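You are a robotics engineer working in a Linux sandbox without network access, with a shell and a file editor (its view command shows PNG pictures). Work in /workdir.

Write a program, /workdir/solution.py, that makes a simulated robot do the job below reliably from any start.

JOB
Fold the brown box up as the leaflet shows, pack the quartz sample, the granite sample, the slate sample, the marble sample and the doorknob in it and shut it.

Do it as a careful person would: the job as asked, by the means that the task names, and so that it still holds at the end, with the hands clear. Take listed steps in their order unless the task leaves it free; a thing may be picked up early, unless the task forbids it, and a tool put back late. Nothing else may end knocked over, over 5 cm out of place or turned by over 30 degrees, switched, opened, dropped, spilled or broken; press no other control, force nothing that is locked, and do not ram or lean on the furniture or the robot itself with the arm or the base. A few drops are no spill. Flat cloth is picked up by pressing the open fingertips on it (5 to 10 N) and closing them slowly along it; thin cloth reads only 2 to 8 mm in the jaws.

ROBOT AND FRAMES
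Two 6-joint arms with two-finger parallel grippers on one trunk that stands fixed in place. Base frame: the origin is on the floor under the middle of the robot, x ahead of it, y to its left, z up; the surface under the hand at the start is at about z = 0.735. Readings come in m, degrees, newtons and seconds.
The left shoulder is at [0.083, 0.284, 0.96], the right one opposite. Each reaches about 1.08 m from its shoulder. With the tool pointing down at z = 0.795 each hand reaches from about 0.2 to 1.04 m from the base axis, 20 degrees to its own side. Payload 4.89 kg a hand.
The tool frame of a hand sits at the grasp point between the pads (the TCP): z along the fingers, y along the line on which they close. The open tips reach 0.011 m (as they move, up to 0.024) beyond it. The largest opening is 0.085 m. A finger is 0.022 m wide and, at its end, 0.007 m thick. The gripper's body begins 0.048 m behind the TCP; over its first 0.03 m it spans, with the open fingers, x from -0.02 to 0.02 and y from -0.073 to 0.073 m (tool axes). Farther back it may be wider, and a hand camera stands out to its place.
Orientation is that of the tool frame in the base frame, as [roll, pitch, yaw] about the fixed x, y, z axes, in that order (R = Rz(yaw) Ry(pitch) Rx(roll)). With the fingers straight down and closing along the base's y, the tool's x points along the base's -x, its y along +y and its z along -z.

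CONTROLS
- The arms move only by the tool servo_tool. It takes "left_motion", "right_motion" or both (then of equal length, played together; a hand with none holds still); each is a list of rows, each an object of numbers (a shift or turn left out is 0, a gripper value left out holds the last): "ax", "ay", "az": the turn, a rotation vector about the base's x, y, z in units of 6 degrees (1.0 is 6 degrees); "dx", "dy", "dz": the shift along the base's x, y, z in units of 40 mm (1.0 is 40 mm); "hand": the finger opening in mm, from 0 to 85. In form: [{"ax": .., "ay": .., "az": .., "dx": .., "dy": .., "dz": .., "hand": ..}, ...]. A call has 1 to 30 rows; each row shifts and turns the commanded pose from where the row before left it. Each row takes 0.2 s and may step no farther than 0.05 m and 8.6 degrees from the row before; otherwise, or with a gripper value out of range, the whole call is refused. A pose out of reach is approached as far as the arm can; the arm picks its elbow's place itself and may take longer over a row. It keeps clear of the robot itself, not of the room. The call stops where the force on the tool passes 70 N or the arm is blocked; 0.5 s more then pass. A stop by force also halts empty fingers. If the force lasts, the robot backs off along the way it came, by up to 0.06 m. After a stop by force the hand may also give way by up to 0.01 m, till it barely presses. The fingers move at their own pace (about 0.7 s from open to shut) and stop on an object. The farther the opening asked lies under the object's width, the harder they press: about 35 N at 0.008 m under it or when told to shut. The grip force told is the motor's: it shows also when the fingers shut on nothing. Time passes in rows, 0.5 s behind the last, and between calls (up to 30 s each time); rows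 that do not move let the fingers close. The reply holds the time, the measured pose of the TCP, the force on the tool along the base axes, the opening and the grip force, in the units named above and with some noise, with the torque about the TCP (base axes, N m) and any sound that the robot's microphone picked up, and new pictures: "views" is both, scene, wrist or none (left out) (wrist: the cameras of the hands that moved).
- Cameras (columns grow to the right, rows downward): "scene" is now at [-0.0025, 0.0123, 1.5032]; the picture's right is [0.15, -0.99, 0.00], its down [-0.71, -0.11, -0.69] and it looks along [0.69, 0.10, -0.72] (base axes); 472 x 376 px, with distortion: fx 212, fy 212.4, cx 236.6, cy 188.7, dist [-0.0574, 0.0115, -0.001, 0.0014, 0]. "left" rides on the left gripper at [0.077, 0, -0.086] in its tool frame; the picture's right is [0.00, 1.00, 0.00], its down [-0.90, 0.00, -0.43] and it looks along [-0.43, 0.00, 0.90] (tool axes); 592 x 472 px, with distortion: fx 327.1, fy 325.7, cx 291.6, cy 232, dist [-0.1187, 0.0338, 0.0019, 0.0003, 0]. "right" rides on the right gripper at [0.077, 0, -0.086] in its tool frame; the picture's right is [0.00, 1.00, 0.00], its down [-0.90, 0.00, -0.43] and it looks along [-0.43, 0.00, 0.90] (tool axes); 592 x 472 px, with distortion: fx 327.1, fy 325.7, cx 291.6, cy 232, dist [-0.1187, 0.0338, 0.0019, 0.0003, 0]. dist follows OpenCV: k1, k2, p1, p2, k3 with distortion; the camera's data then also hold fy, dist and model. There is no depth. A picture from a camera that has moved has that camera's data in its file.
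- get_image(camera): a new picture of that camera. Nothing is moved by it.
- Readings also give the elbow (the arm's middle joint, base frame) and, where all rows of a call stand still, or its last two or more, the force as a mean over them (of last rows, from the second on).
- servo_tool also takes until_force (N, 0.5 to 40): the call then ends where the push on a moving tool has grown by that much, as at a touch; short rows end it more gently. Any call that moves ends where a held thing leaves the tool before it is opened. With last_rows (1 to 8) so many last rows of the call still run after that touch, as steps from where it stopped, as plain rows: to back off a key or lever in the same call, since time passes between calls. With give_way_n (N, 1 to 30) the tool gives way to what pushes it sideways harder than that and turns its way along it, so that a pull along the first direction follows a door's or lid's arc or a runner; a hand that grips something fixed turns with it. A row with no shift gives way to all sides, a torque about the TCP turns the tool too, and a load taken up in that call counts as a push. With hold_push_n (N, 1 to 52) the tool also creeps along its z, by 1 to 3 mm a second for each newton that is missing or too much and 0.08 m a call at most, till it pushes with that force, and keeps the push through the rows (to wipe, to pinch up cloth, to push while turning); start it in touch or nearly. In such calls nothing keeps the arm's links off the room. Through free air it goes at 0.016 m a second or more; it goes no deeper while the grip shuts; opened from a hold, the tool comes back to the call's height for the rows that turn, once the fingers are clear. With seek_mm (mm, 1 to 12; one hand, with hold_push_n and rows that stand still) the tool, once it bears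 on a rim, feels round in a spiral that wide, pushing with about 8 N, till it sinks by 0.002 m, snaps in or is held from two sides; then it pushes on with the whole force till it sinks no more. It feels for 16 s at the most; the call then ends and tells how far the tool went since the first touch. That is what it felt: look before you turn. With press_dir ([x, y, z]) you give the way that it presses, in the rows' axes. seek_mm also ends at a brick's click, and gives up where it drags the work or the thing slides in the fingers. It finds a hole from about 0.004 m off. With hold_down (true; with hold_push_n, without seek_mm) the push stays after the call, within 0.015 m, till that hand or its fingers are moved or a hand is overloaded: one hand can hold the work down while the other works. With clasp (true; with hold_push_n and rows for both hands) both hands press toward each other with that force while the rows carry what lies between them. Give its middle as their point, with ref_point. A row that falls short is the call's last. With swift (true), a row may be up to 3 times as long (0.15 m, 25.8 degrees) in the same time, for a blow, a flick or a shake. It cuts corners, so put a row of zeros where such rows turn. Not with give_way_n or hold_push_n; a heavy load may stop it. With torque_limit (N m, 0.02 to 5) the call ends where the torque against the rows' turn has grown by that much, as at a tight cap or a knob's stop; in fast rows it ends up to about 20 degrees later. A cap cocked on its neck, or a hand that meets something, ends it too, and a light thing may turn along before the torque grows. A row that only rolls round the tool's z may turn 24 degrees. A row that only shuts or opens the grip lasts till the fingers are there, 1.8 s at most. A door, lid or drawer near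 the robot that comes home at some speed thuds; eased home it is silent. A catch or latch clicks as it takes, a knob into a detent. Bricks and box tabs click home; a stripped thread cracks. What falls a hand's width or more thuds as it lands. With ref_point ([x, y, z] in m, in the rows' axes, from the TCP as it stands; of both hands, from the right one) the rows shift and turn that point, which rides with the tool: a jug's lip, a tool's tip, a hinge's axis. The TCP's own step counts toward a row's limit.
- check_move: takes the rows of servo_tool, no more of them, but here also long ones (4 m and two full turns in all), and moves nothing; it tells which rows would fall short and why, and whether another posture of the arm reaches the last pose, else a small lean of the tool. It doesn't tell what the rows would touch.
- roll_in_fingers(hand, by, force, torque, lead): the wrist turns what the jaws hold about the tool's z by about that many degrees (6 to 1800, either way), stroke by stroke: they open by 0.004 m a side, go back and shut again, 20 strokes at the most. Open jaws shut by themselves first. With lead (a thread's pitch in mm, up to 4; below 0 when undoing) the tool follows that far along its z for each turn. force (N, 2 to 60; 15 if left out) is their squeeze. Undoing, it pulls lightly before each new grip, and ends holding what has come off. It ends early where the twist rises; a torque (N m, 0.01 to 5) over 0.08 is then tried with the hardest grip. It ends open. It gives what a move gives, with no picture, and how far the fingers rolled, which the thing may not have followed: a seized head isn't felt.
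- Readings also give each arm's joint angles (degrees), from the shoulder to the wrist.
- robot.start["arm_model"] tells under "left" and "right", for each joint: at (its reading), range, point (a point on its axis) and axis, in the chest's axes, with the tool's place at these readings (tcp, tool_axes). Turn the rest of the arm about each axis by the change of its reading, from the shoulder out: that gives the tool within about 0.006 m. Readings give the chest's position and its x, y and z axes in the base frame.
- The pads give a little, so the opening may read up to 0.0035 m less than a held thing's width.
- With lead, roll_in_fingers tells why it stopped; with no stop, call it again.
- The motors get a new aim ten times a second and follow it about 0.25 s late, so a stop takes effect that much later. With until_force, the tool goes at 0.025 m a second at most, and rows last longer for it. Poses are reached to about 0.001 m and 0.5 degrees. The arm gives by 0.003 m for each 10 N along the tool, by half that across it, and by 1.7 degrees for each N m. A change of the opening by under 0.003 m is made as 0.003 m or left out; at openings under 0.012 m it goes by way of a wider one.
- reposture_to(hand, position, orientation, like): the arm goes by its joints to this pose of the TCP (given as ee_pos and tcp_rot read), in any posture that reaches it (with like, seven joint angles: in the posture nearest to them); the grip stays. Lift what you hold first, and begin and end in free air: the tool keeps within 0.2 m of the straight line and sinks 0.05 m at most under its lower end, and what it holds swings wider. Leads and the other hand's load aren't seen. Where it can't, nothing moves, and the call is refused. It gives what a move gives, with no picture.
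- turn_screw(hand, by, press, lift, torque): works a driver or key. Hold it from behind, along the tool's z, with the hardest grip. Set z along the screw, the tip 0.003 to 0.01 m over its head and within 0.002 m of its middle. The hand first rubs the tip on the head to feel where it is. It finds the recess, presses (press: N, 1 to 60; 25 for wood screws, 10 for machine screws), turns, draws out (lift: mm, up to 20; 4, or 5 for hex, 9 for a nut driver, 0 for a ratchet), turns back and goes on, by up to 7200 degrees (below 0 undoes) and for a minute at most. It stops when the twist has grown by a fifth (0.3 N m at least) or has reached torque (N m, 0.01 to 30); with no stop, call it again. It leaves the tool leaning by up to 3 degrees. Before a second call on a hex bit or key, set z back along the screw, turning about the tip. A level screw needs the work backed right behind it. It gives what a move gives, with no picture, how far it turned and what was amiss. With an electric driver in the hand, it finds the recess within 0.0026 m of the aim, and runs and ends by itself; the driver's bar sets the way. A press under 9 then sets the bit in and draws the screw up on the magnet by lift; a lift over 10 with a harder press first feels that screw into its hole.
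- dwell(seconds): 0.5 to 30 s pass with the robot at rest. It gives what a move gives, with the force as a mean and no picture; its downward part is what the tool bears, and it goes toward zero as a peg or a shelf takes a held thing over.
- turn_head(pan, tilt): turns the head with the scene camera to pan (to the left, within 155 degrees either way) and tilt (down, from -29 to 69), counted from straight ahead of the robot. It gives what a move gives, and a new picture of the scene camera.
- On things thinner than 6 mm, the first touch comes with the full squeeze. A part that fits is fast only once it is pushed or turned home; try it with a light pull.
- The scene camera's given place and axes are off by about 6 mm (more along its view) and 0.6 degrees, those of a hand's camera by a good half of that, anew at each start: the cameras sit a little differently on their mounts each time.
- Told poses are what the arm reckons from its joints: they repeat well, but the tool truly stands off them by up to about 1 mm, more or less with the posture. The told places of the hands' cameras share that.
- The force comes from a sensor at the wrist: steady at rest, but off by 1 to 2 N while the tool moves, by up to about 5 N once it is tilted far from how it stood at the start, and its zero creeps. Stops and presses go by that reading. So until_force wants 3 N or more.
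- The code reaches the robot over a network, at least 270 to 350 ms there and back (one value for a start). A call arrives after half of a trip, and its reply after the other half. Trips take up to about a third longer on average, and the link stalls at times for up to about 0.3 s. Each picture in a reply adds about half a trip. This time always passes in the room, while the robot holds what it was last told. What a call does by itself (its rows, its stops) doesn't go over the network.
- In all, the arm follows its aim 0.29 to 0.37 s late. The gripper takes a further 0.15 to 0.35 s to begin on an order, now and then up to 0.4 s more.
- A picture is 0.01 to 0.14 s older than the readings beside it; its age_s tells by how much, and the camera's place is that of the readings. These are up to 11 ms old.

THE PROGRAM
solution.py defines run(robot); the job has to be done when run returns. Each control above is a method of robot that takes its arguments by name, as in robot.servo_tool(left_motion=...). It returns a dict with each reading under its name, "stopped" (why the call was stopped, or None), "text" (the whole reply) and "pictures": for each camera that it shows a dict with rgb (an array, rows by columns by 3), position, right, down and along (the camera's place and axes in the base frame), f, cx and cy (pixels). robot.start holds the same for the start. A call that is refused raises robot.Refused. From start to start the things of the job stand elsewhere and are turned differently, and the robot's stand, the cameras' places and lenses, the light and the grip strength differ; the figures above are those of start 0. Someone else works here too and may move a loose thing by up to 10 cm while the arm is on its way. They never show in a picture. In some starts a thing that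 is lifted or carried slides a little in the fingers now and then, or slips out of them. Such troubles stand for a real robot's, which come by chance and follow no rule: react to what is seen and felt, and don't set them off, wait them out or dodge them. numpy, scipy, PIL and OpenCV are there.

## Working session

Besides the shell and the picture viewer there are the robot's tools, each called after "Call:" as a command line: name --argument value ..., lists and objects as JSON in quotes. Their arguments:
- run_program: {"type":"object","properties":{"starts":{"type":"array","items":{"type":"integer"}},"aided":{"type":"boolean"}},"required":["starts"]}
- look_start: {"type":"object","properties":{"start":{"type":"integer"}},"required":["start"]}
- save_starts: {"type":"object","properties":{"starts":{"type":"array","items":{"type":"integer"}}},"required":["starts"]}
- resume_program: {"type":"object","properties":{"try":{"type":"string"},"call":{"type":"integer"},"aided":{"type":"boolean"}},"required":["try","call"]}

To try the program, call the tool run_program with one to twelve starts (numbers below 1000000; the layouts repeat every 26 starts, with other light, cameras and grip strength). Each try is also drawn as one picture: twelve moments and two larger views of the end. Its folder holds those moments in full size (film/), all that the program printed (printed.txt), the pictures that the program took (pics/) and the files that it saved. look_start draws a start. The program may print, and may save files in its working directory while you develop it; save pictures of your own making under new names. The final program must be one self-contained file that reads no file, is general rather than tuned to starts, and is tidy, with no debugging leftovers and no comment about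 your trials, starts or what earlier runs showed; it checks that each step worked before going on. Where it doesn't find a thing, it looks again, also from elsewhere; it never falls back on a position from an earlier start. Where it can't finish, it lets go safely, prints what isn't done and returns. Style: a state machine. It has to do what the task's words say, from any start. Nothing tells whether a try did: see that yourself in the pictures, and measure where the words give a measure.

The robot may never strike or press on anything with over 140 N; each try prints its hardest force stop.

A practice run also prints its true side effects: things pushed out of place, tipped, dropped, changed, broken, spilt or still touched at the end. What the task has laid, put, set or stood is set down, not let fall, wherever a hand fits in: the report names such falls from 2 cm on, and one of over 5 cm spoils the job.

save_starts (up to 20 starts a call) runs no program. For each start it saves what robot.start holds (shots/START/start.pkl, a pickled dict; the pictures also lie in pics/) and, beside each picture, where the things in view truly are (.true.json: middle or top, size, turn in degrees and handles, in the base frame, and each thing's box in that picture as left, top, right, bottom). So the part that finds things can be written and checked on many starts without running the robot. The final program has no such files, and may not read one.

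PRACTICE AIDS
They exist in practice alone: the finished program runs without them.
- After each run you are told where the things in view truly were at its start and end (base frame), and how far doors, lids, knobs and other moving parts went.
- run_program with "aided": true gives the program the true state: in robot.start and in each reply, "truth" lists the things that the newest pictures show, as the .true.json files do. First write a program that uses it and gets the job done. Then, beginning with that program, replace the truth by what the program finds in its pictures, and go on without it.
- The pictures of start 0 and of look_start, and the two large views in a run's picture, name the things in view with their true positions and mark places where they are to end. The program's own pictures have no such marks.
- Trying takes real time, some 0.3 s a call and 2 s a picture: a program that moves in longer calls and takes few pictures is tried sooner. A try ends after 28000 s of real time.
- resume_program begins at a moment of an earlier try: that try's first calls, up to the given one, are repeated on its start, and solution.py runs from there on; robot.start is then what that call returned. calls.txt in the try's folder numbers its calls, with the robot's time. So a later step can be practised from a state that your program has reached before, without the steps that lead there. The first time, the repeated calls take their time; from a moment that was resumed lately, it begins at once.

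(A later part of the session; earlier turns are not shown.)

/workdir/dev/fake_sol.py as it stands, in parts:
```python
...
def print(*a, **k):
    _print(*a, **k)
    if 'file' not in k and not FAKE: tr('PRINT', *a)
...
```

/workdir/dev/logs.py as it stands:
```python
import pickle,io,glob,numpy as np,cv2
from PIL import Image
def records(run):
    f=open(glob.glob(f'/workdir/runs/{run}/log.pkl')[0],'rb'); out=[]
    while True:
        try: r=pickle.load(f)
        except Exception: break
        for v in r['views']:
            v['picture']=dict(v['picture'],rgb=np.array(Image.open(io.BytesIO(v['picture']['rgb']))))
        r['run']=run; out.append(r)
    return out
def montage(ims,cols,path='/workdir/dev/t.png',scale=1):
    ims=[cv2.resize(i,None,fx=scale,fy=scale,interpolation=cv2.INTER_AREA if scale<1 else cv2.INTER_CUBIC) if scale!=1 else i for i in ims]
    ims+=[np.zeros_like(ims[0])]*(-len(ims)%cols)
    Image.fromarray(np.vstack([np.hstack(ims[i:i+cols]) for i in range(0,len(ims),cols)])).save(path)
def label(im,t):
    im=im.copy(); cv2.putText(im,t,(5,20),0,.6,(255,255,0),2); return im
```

```bash
cd /workdir && python3 - <<'P'
import sys; sys.path.insert(0,'dev')
from logs import *
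R=[r for r in records('041_start8') if r['state']=='pack']
print([(r['kind'],r['n']) for r in R][:14])
ims=[label(r['views'][0]['picture']['rgb'],f"{r['kind']} {r['n']}") for r in R if (r['kind'],r['n']) in (('closer',201),('things',215),('things',218),('closer',234))]
montage(ims,2)
for r in R[:8]:
    for k in ('quartz sample','granite sample'):
        if k in r['truth']: print(r['n'],k,r['truth'][k])
P
```

```text
[('track', 198), ('contents', 198), ('closer', 201), ('track', 212), ('contents', 212), ('things', 215), ('things', 218), ('things', 221), ('things', 224), ('things', 227), ('things', 231), ('closer', 234), ('track', 240), ('contents', 240)]
198 quartz sample {'name': 'quartz sample', 'centre': [0.72, -0.141, 0.753], 'size': [0.036, 0.056, 0.02], 'yaw': -90.0, 'tilt': 0, 'foot_top_z': [0.743, 0.763]}
198 granite sample {'name': 'granite sample', 'centre': [0.72, -0.073, 0.753], 'size': [0.036, 0.056, 0.02], 'yaw': -90.0, 'tilt': 0, 'foot_top_z': [0.743, 0.763]}
198 quartz sample {'name': 'quartz sample', 'centre': [0.72, -0.141, 0.753], 'size': [0.036, 0.056, 0.02], 'yaw': -90.0, 'tilt': 0, 'foot_top_z': [0.743, 0.763]}
198 granite sample {'name': 'granite sample', 'centre': [0.72, -0.073, 0.753], 'size': [0.036, 0.056, 0.02], 'yaw': -90.0, 'tilt': 0, 'foot_top_z': [0.743, 0.763]}
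201 quartz sample {'name': 'quartz sample', 'centre': [0.72, -0.141, 0.753], 'size': [0.036, 0.056, 0.02], 'yaw': -90.0, 'tilt': 0, 'foot_top_z': [0.743, 0.763]}
201 granite sample {'name': 'granite sample', 'centre': [0.72, -0.073, 0.753], 'size': [0.036, 0.056, 0.02], 'yaw': -90.0, 'tilt': 0, 'foot_top_z': [0.743, 0.763]}
212 quartz sample {'name': 'quartz sample', 'centre': [0.669, -0.076, 0.759], 'size': [0.036, 0.056, 0.02], 'yaw': -89.0, 'tilt': 34, 'foot_top_z': [0.735, 0.783]}
212 granite sample {'name': 'granite sample', 'centre': [0.721, -0.073, 0.753], 'size': [0.036, 0.056, 0.02], 'yaw': -90.0, 'tilt': 0, 'foot_top_z': [0.743, 0.763]}
212 quartz sample {'name': 'quartz sample', 'centre': [0.669, -0.076, 0.759], 'size': [0.036, 0.056, 0.02], 'yaw': -89.0, 'tilt': 34, 'foot_top_z': [0.735, 0.783]}
212 granite sample {'name': 'granite sample', 'centre': [0.721, -0.073, 0.753], 'size': [0.036, 0.056, 0.02], 'yaw': -90.0, 'tilt': 0, 'foot_top_z': [0.743, 0.763]}
215 quartz sample {'name': 'quartz sample', 'centre': [0.669, -0.076, 0.759], 'size': [0.036, 0.056, 0.02], 'yaw': -89.0, 'tilt': 34, 'foot_top_z': [0.735, 0.783]}
215 granite sample {'name': 'granite sample', 'centre': [0.721, -0.073, 0.753], 'size': [0.036, 0.056, 0.02], 'yaw': -90.0, 'tilt': 0, 'foot_top_z': [0.743, 0.763]}
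218 quartz sample {'name': 'quartz sample', 'centre': [0.669, -0.076, 0.759], 'size': [0.036, 0.056, 0.02], 'yaw': -89.0, 'tilt': 34, 'foot_top_z': [0.735, 0.783]}
218 granite sample {'name': 'granite sample', 'centre': [0.721, -0.073, 0.753], 'size': [0.036, 0.056, 0.02], 'yaw': -90.0, 'tilt': 0, 'foot_top_z': [0.743, 0.763]}
221 quartz sample {'name': 'quartz sample', 'centre': [0.669, -0.076, 0.759], 'size': [0.036, 0.056, 0.02], 'yaw': -89.0, 'tilt': 34, 'foot_top_z': [0.735, 0.783]}
221 granite sample {'name': 'granite sample', 'centre': [0.721, -0.073, 0.753], 'size': [0.036, 0.056, 0.02], 'yaw': -90.0, 'tilt': 0, 'foot_top_z': [0.743, 0.763]}
```

View /workdir/dev/t.png

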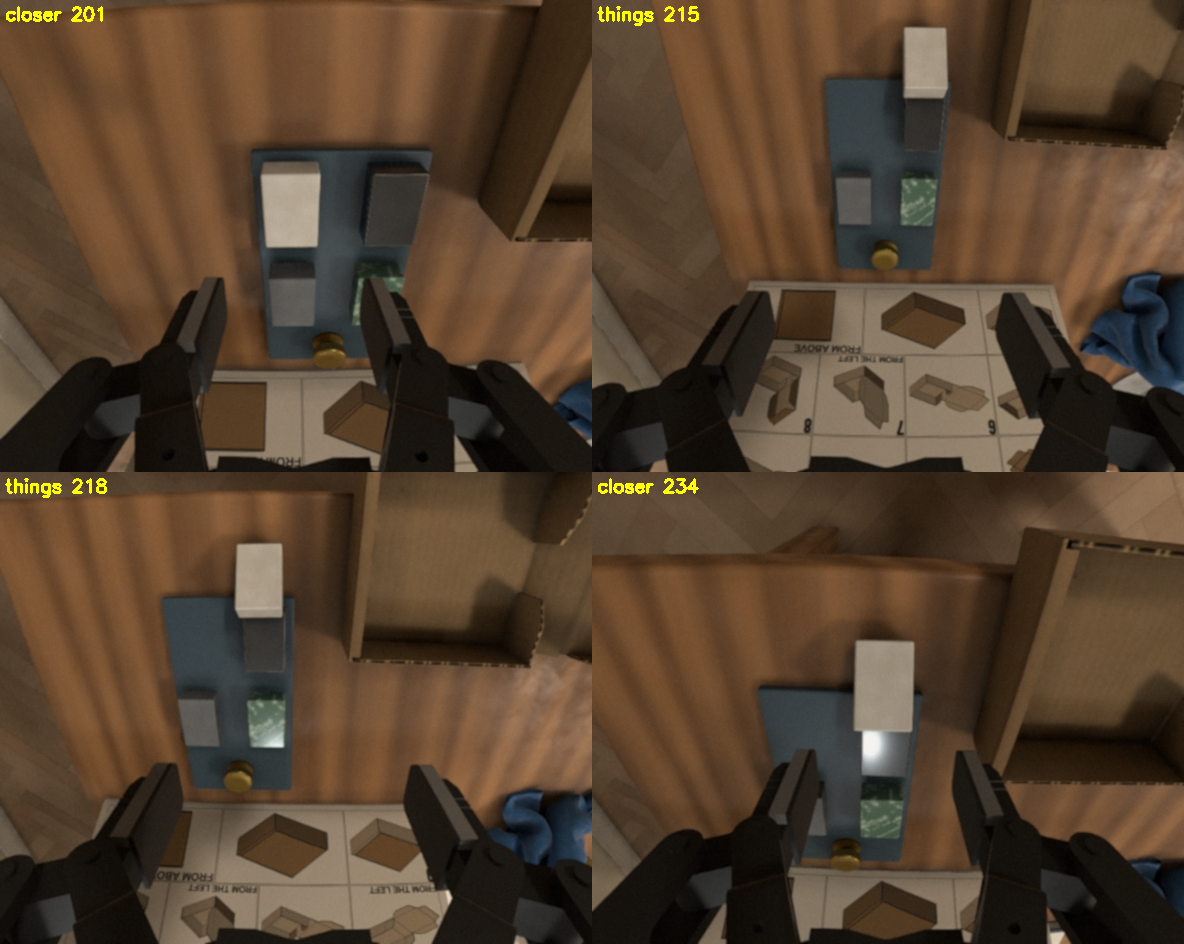

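```bash
cd /workdir && for r in 041_start11 041_start2 041_start7; do echo == $r; grep -v SNAP runs/$r/trace.txt | grep -B3 -A40 "raise_front" | grep -E "raise_front|EYES (track|find_edge|calib)" | sed 's/ servo / /; s/array//g; s/  */ /g; s/\[ /[/g; s/| .* b\[/b[/' | cut -c1-150 | head -26; grep -h "== raise_front" runs/$r/trace.txt | head -1 | grep -o "'edge': [0-9.]*"; done; cat dev/edges.json | head -c 600
```

```text
== 041_start11
 EYES track True f0.29 [705. 123.3 2. ] err[0.6 -0.1 0.1] ns 92/92 fs 88/88 nfe 80/81 ffe 81/82 cpu 2.6
#79 t207 raise_front L[11.1 42.7 89.1] f[-0.3 -1.2 -2.2] w0.0 b[-0.9 0.6] 0.0
#80 t209 raise_front L[9.6 204.9 6.5] f[0.7 -0.2 -0.5] w0.0 R[11.3 0.4 7. ] f[-1.3 0. 3.7] w0.0 b[-0.6 0.9] 0.0
#81 t212 raise_front L[9.3 205.1 3.8] f[0.5 -1.2 9.8] w0.0 R[5.5 -0.6 6.3] f[5.4 1.6 9.1] w0.0 b[-1.1 1. ] -0.1
#82 t214 raise_front L[8.5 205. 74.6] f[0.4 -0.6 -0.5] w0.0 b[6.2 1. ] 1.9
#83 t216 raise_front R[9.6 -0.6 74.3] f[-0.2 0.8 0.6] w0.0 b[5.8 0.3] 1.9
#84 t218 raise_front R[14.7 -99.6 184.9] f[1.5 0.2 0.6] w0.0 b[5.4 0.3] 1.8
 EYES track True f0.29 [704.4 123.5 1.9] err[1.6 -0.1 0.1] ns 91/? fs 89/? nfe 80/81 ffe 82/82 F -1/? cpu 2.6
#87 t225 raise_front L[8.9 204.9 7. ] f[0.6 -0.2 -0.9] w0.0 R[9.2 0.7 7.5] f[-0.6 0. 2.1] w0.0 b[-1.1 0.2] 0.0
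#88 t228 raise_front L[8.5 204.7 3.4] f[0.5 -0. 10.3] w0.0 R[4.8 -0.2 6.4] f[5.9 0. 10.8] w0.0 b[-1.7 0.1] -0.1
#89 t230 raise_front L[7.7 204.9 75.3] f[0.6 -0.7 -1.6] w0.0 b[5. 0.3] 1.8
#90 t231 raise_front R[9. -0.3 74. ] f[1. 0.9 0.4] w0.0 b[4.1 0.3] 1.8
#91 t233 raise_front R[15. -99.3 185.7] f[1.3 0.2 0.9] w0.0 b[4.1 0.3] 1.8
 EYES track True f0.29 [703. 123.6 1.8] err[1.5 0. 0. ] ns 92/? fs 88/? nfe 79/81 ffe 82/82 F -0/? cpu 2.4
#94 t239 raise_front L[9.5 205.2 6.9] f[0.6 -1. -0.9] w0.0 R[9.5 0.8 7.4] f[0.4 1.2 1.4] w0.0 b[-1.4 0. ] -0.0
#95 t242 raise_front L[9.2 204.8 3.5] f[-2.2 1.8 10.4] w0.0 R[6. 0. 6.6] f[5.6 -0.3 9.2] w0.0 b[-1.4 0. ] -0.0
#96 t244 raise_front L[8.3 204.7 75.2] f[0.5 -0.1 -0.5] w0.0 b[4. 0.3] 1.8
#97 t246 raise_front R[8.9 0.6 73.1] f[1.2 1. 0.7] w0.0 b[3.3 0.1] 1.8
#98 t248 raise_front R[14.5 -100.1 185.9] f[1.4 -0.3 0.7] w0.0 b[3.5 -0. ] 1.9
 EYES track True f0.28 [702. 123.3 1.8] err[1. 0. -0.1] ns 92/? fs 88/? nfe 80/81 ffe 82/82 F -0/? cpu 2.5
#100 t253 raise_front L[10.4 204.7 7.7] f[0.1 -0.7 -0.3] w0.0 R[9.8 0.3 7.4] f[-0.3 0.6 1.7] w0.0 b[-1.3 0.1] 0.0
#101 t256 raise_front L[10.9 204.6 3.7] f[-4.4 -0.3 8.9] w0.0 R[6.9 -0.4 6.4] f[4.6 -0.4 10.3] w0.0 b[-1.5 0.2] -0.0
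#102 t258 raise_front L[9.2 204.6 74.8] f[0.5 -0.1 -1.2] w0.0 b[3.1 0.1] 1.7
#103 t260 raise_front R[9.9 0.6 73.9] f[0.6 1.1 -0.9] w0.0 b[2.3 -0.2] 1.6
#104 t262 raise_front R[14.2 -99.9 185.9] f[1.8 0.5 1. ] w0.0 b[2.3 -0.2] 1.6
 EYES track True f0.29 [700.7 123.3 1.6] err[1. 0.2 0. ] ns 92/? fs 88/? nfe 80/81 ffe 82/82 F -0/? cpu 2.7
'edge': 651.4108587728218
== 041_start2
 EYES track True f0.27 [652.7 227.5 3.1] err[-0.6 1.4 -0. ] ns 91/90 fs 92/92 nfe 82/82 ffe 80/81 cpu 2.6
#85 t225 raise_front L[10.2 40.2 93.5] f[0.1 0.9 2.2] w0.0 b[0.5 -1.3] 0.0
#86 t228 raise_front L[8.9 203.9 7.1] f[-0.2 0.3 1.4] w0.0 R[10.6 0.6 6.8] f[-0.3 0.1 1.1] w0.0 b[0.7 -1.5] 0.1
#87 t231 raise_front L[10.5 204.4 3.9] f[-4. -1.2 12.2] w0.0 R[4.8 0.8 6.1] f[4.4 -2.1 8.7] w0.0 b[-2.4 -0.5] -1.3
#88 t233 raise_front L[7.6 204.3 77.3] f[0.3 1.5 1. ] w0.0 b[4.7 -1.2] 1.8
#89 t234 raise_front R[9.1 0.6 72.9] f[-1.1 -0.2 -0.6] w0.0 b[4.6 -1.6] 1.8
#90 t236 raise_front R[14.9 -100.3 185.1] f[-0.3 0.5 0. ] w0.0 b[4.8 -1.5] 1.9
 EYES track True f0.28 [648.7 228.6 1.8] err[-1. 1.5 -0. ] ns 91/? fs 92/? nfe 81/82 ffe 80/81 F 1/? cpu 2.4
#92 t242 raise_front L[10.3 205.1 7.3] f[-0.2 1. 1.5] w0.0 R[9.8 0.5 7. ] f[-1.8 0.1 0.7] w0.0 b[0.7 -1.6] -0.0
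#93 t245 raise_front L[11.4 205.2 3.7] f[-4.8 0.2 11.6] w0.0 R[8.5 -0.3 6. ] f[3.9 0.2 9.1] w0.0 b[0.1 -1.5] -0.5
#94 t247 raise_front L[9.6 205.1 77. ] f[0.4 0.6 0.6] w0.0 b[3.9 -1.5] 1.4
#95 t248 raise_front R[9.6 -0.3 73.1] f[-1. -0.3 -1.2] w0.0 b[2.9 -1.9] 1.4
#96 t250 raise_front R[14.1 -100. 185.2] f[0.2 0.7 0.2] w0.0 b[3.2 -2. ] 1.4
 EYES track True f0.28 [646.8 228.5 1.3] err[-1.3 1.9 -0.2] ns 91/? fs 92/? nfe 81/82 ffe 80/81 F 1/? cpu 2.5
#98 t256 raise_front L[10. 39.9 8.6] f[0.1 0.9 3. ] w0.0 b[1. -1.8] 0.1
#99 t259 raise_front L[10.1 40.3 3.9] f[-7. -1.7 36. ] w0.0 b[1.3 -1.9] 0.1
#100 t262 raise_front R[-103.3 -164.8 -23.6] f[-3.1 -0.2 -2.5] w0.0 b[1.5 -1.9] -0.2
#101 t266 raise_front R[-68.4 -97.4 78. ] f[-4.8 -1.3 -2.7] w0.0 b[2.7 -1.3] 0.4
#102 t269 raise_front R[-103. -154.6 86.6] f[-3.7 0.3 -3.2] w0.0 b[2.7 -1.4] 0.3
#103 t271 raise_front R[13.7 -98.9 185.4] f[-0.3 0.4 0.1] w0.0 b[2.7 -1.3] 0.3
 EYES track True f0.27 [648.6 228.9 1.6] err[-1.2 1.7 0.1] ns 86/86 fs 86/86 nfe 81/82 ffe 81/82 F 39/40 cpu 2.9
 EYES track True f0.24 [649. 231.5 1.5] err[-1.2 0.7 0. ] cpu 3.4
 EYES track True f0.30 [644.3 134. 0.2] err[-1.1 1.2 -0. ] nbe -26/? fbe -36/-33 cpu 2.0
 EYES track True f0.29 [687.2 134.5 -0.5] err[-1.1 0.3 0.4] lid 93/91 cpu 3.8
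PRINT END t755 n306 fs=89 nfe=90 ffe=90 fw=97 fl=89 F=89 T=83 I=96 lid=91 {'place_blank': 3, 'raise_front': 3}
'edge': 598.9306937475415
== 041_start7
 EYES track True f0.31 [658.2 66.4 1.9] err[1.6 0.1 -0.5] ns 90/90 fs 92/92 nfe 80/82 ffe 82/83 cpu 2.4
#81 t202 raise_front L[9.1 41.6 90.4] f[-1.1 0.7 0.3] w0.0 b[-1.6 0.1] 0.6
#82 t205 raise_front L[9.9 205. 7.4] f[0.2 0.6 0.2] w0.0 R[10.8 0.2 6.3] f[-1.8 0.1 1.8] w0.0 b[-1.5 0.1] 0.5
#83 t208 raise_front L[8.3 205.8 4.5] f[-1. -3.6 11.1] w0.0 R[4.4 0.9 5.5] f[5.1 -2.1 9.8] w0.0 b[-5.7 1.2] -0.4
#84 t210 raise_front L[8.9 205.3 75.4] f[-0.8 0.3 -1.1] w0.0 b[2.1 -0.4] 1.6
#85 t211 raise_front R[9.9 0.5 74.3] f[0. -0.7 -1. ] w0.0 b[1.8 -0.5] 1.5
#86 t213 raise_front R[14.9 -100.5 185.5] f[0. -0.1 0. ] w0.0 b[1.5 -0.5] 1.4
 EYES track True f0.31 [652.9 67.3 1. ] err[1.8 -0.1 -0.4] ns 90/? fs 92/? nfe 80/82 ffe 82/83 F 0/? cpu 2.8
#89 t220 raise_front L[8.6 40.2 8.3] f[-0.1 0.5 0.3] w0.0 b[-1.5 -0. ] 0.6
#90 t222 raise_front L[9. 40.5 4.8] f[-9.5 0.9 36.5] w0.0 b[-1.3 -0. ] 0.6
#91 t225 raise_front R[-102.6 -165. -23.9] f[-0.4 -0.6 -0.9] w0.0 b[-1.1 -0. ] 0.4
#92 t229 raise_front R[-68. -98.3 78.3] f[-0.9 -1.4 -1.3] w0.0 b[0.1 0.1] 0.6
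#93 t232 raise_front R[-103.1 -155.5 87.5] f[-0.8 -0.7 -1.4] w0.0 b[0.4 -0.2] 0.5
#94 t235 raise_front R[13.4 -99.8 186.8] f[-0.9 0.1 -0.4] w0.0 b[0.3 -0.1] 0.4
 EYES track True f0.30 [654.6 67.5 1. ] err[1.4 0.2 -0.4] ns 85/85 fs 87/88 nfe 80/82 ffe 83/84 F 40/41 cpu 2.7
 EYES track True f0.29 [655.5 69.5 0.5] err[1.7 0.1 -0.8] cpu 3.6
 EYES track True f0.24 [649.9 -18.8 -0.4] err[1.1 1. -0.4] nbe -26/? fbe -39/-36 cpu 2.1
 EYES track True f0.34 [693.5 -20.3 -1.2] err[1.2 -0.6 -0.3] lid 93/93 cpu 4.0
PRINT END t722 n313 fs=90 nfe=90 ffe=90 fw=96 fl=86 F=89 T=85 I=94 lid=93 {'raise_front': 2}
'edge': 603.656904722861
[[0.674, 0.248, 550.0], [0.756, 0.144, 600.0], [0.729, 0.227, 600.0], [0.744, 0.085, 600.0], [0.68, 0.141, 550.0], [0.794, 0.19, 600.0], [0.751, 0.173, 550.0], [0.711, 0.074, 600.0], [0.785, 0.161, 600.0], [0.772, 0.068, 600.0], [0.869, 0.236, 650.0], [0.783, 0.152, 650.0], [0.737, 0.175, 550.0], [0.831, 0.189, 650.0], [0.827, 0.178, 700.0], [0.793, 0.068, 650.0], [0.775, 0.124, 650.0], [0.777, 0.189, 600.0], [0.815, 0.201, 650.0], [0.776, 0.3, 650.0], [0.786, 0.23, 650.0], [0.855, 0.173, 700.0], [0.815, 0.239, 600.0], [0.797, 0.237, 650.0], [0.698, 0.205, 550.0], [0.818, 0.257, 650.0]]
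```

```bash
cd /workdir && for r in 041_start11 041_start2 041_start7 041_start9 041_start13 041_start8; do echo == $r $(grep -h "== fold_far_side" runs/$r/trace.txt | head -1 | grep -o "'edge': [0-9.]\{5\}\|'goal_y': -\?[0-9.]\{4\}"); grep -v SNAP runs/$r/trace.txt | grep -E "EYES (find_blank|calib)" | sed 's/  */ /g; s/\[ /[/g' | cut -c1-80; done
```

```text
== 041_start11 'edge': 651.4 'goal_y': 123.
 EYES calibrate True f0.33 [782.3 153. 6.7] err[-0.6 1.1 0.2] cpu 0.8
 EYES find_blank True f0.33 [782.3 153. 6.7] err[-0.6 1.1 0.2] cpu 1.4
 EYES calibrate True f0.33 [781.4 152.4 6.7] err[-1.5 0.6 0.3] cpu 0.7
 EYES find_blank True f0.33 [781.4 152.4 6.7] err[-1.5 0.6 0.3] cpu 1.3
 EYES calibrate True f0.28 [699.7 124. 0.7] err[-0.9 1.4 0.3] cpu 0.7
 EYES find_blank True f0.28 [699.7 124. 0.7] err[-0.9 1.4 0.3] cpu 1.3
 EYES calibrate True f0.26 [701.7 123.1 0.4] err[1. 0.4 -0. ] cpu 2.9
== 041_start2 'edge': 598.9 'goal_y': 228.
 EYES calibrate True f0.32 [726.3 229.5 23.9] err[-2.7 2.7 -0.1] cpu 0.7
 EYES find_blank True f0.32 [726.3 229.5 23.9] err[-2.7 2.7 -0.1] cpu 1.5
 EYES calibrate True f0.36 [725.9 229.2 23.9] err[-3.1 2.4 -0.1] cpu 0.7
 EYES find_blank True f0.36 [725.9 229.2 23.9] err[-3.1 2.4 -0.1] cpu 1.3
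 EYES calibrate True f0.32 [664. 227.1 7.9] err[-2.4 2.8 -0.1] cpu 0.7
 EYES find_blank True f0.32 [664. 227.1 7.9] err[-2.4 2.8 -0.1] cpu 1.2
 EYES calibrate True f0.32 [648.6 227.8 2.4] err[-2. 3. 0.] cpu 0.6
 EYES find_blank True f0.32 [648.6 227.8 2.4] err[-2. 3. 0.] cpu 1.2
 EYES calibrate True f0.29 [649.8 226.4 2.5] err[-0.9 1.8 0. ] cpu 2.7
== 041_start7 'edge': 603.6 'goal_y': 67.8
 EYES calibrate True f0.33 [716.2 76.8 6.4] err[5.3 2.8 -0.1] cpu 0.8
 EYES find_blank True f0.33 [716.2 76.8 6.4] err[5.3 2.8 -0.1] cpu 1.6
 EYES calibrate True f0.32 [715.7 76.9 6.4] err[4.6 3. -0.2] cpu 0.8
 EYES find_blank True f0.32 [715.7 76.9 6.4] err[4.6 3. -0.2] cpu 1.4
 EYES calibrate True f0.30 [657.8 68.3 1.2] err[5.2 2.5 -0.1] cpu 0.7
 EYES find_blank True f0.30 [657.8 68.3 1.2] err[5.2 2.5 -0.1] cpu 1.3
 EYES calibrate True f0.29 [653.3 66.6 0.8] err[0.6 1. -0.5] cpu 2.8
== 041_start9 'edge': 600.9 'goal_y': 74.2
 EYES calibrate True f0.39 [774.9 65. -6.2] err[2.9 -3. 0. ] cpu 1.0
 EYES find_blank True f0.39 [774.9 65. -6.2] err[2.9 -3. 0. ] cpu 1.6
 EYES calibrate True f0.37 [773.5 64.4 -6.2] err[1.4 -3.6 -0.1] cpu 0.6
 EYES find_blank True f0.37 [773.5 64.4 -6.2] err[1.4 -3.6 -0.1] cpu 1.3
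 EYES calibrate True f0.34 [654.5 74.9 -2.2] err[2.3 -3.3 -0. ] cpu 0.7
 EYES find_blank True f0.34 [654.5 74.9 -2.2] err[2.3 -3.3 -0. ] cpu 1.3
 EYES calibrate True f0.33 [652.3 79.1 -1.7] err[0.3 0.7 0.5] cpu 3.0
== 041_start13 'edge': 653.0 'goal_y': 120.
 EYES calibrate True f0.32 [832.1 187.7 16.3] err[1.4 -1.2 0.2] cpu 0.9
 EYES find_blank True f0.32 [832.1 187.7 16.3] err[1.4 -1.2 0.2] cpu 1.8
 EYES calibrate True f0.37 [831.4 188. 16.3] err[0.7 -0.9 0.3] cpu 0.6
 EYES find_blank True f0.37 [831.4 188. 16.3] err[0.7 -0.9 0.3] cpu 1.2
 EYES calibrate True f0.30 [705.8 119.4 2.4] err[0.6 -0.8 0.2] cpu 0.6
 EYES find_blank True f0.30 [705.8 119.4 2.4] err[0.6 -0.8 0.2] cpu 1.2
 EYES calibrate True f0.30 [698.5 119.6 0.8] err[0.7 -1. 0.2] cpu 0.6
 EYES find_blank True f0.30 [698.5 119.6 0.8] err[0.7 -1. 0.2] cpu 1.3
 EYES calibrate True f0.28 [697.6 121.2 0. ] err[-0.5 0.6 -0.6] cpu 2.9
== 041_start8 'edge': 603.9 'goal_y': 176.
 EYES calibrate True f0.33 [791.8 164.6 -2.7] err[6.9 4. -0.1] cpu 0.9
 EYES find_blank True f0.33 [791.8 164.6 -2.7] err[6.9 4. -0.1] cpu 1.7
 EYES calibrate True f0.36 [789.8 165.7 -2.7] err[5. 5.1 0.1] cpu 0.6
 EYES find_blank True f0.36 [789.8 165.7 -2.7] err[5. 5.1 0.1] cpu 1.2
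 EYES calibrate True f0.30 [654.9 176.8 -2.1] err[4.7 5.2 -0.1] cpu 0.6
 EYES find_blank True f0.30 [654.9 176.8 -2.1] err[4.7 5.2 -0.1] cpu 1.3
 EYES calibrate True f0.27 [650.7 172.2 -2.7] err[0.8 0.5 -0.7] cpu 2.8
```

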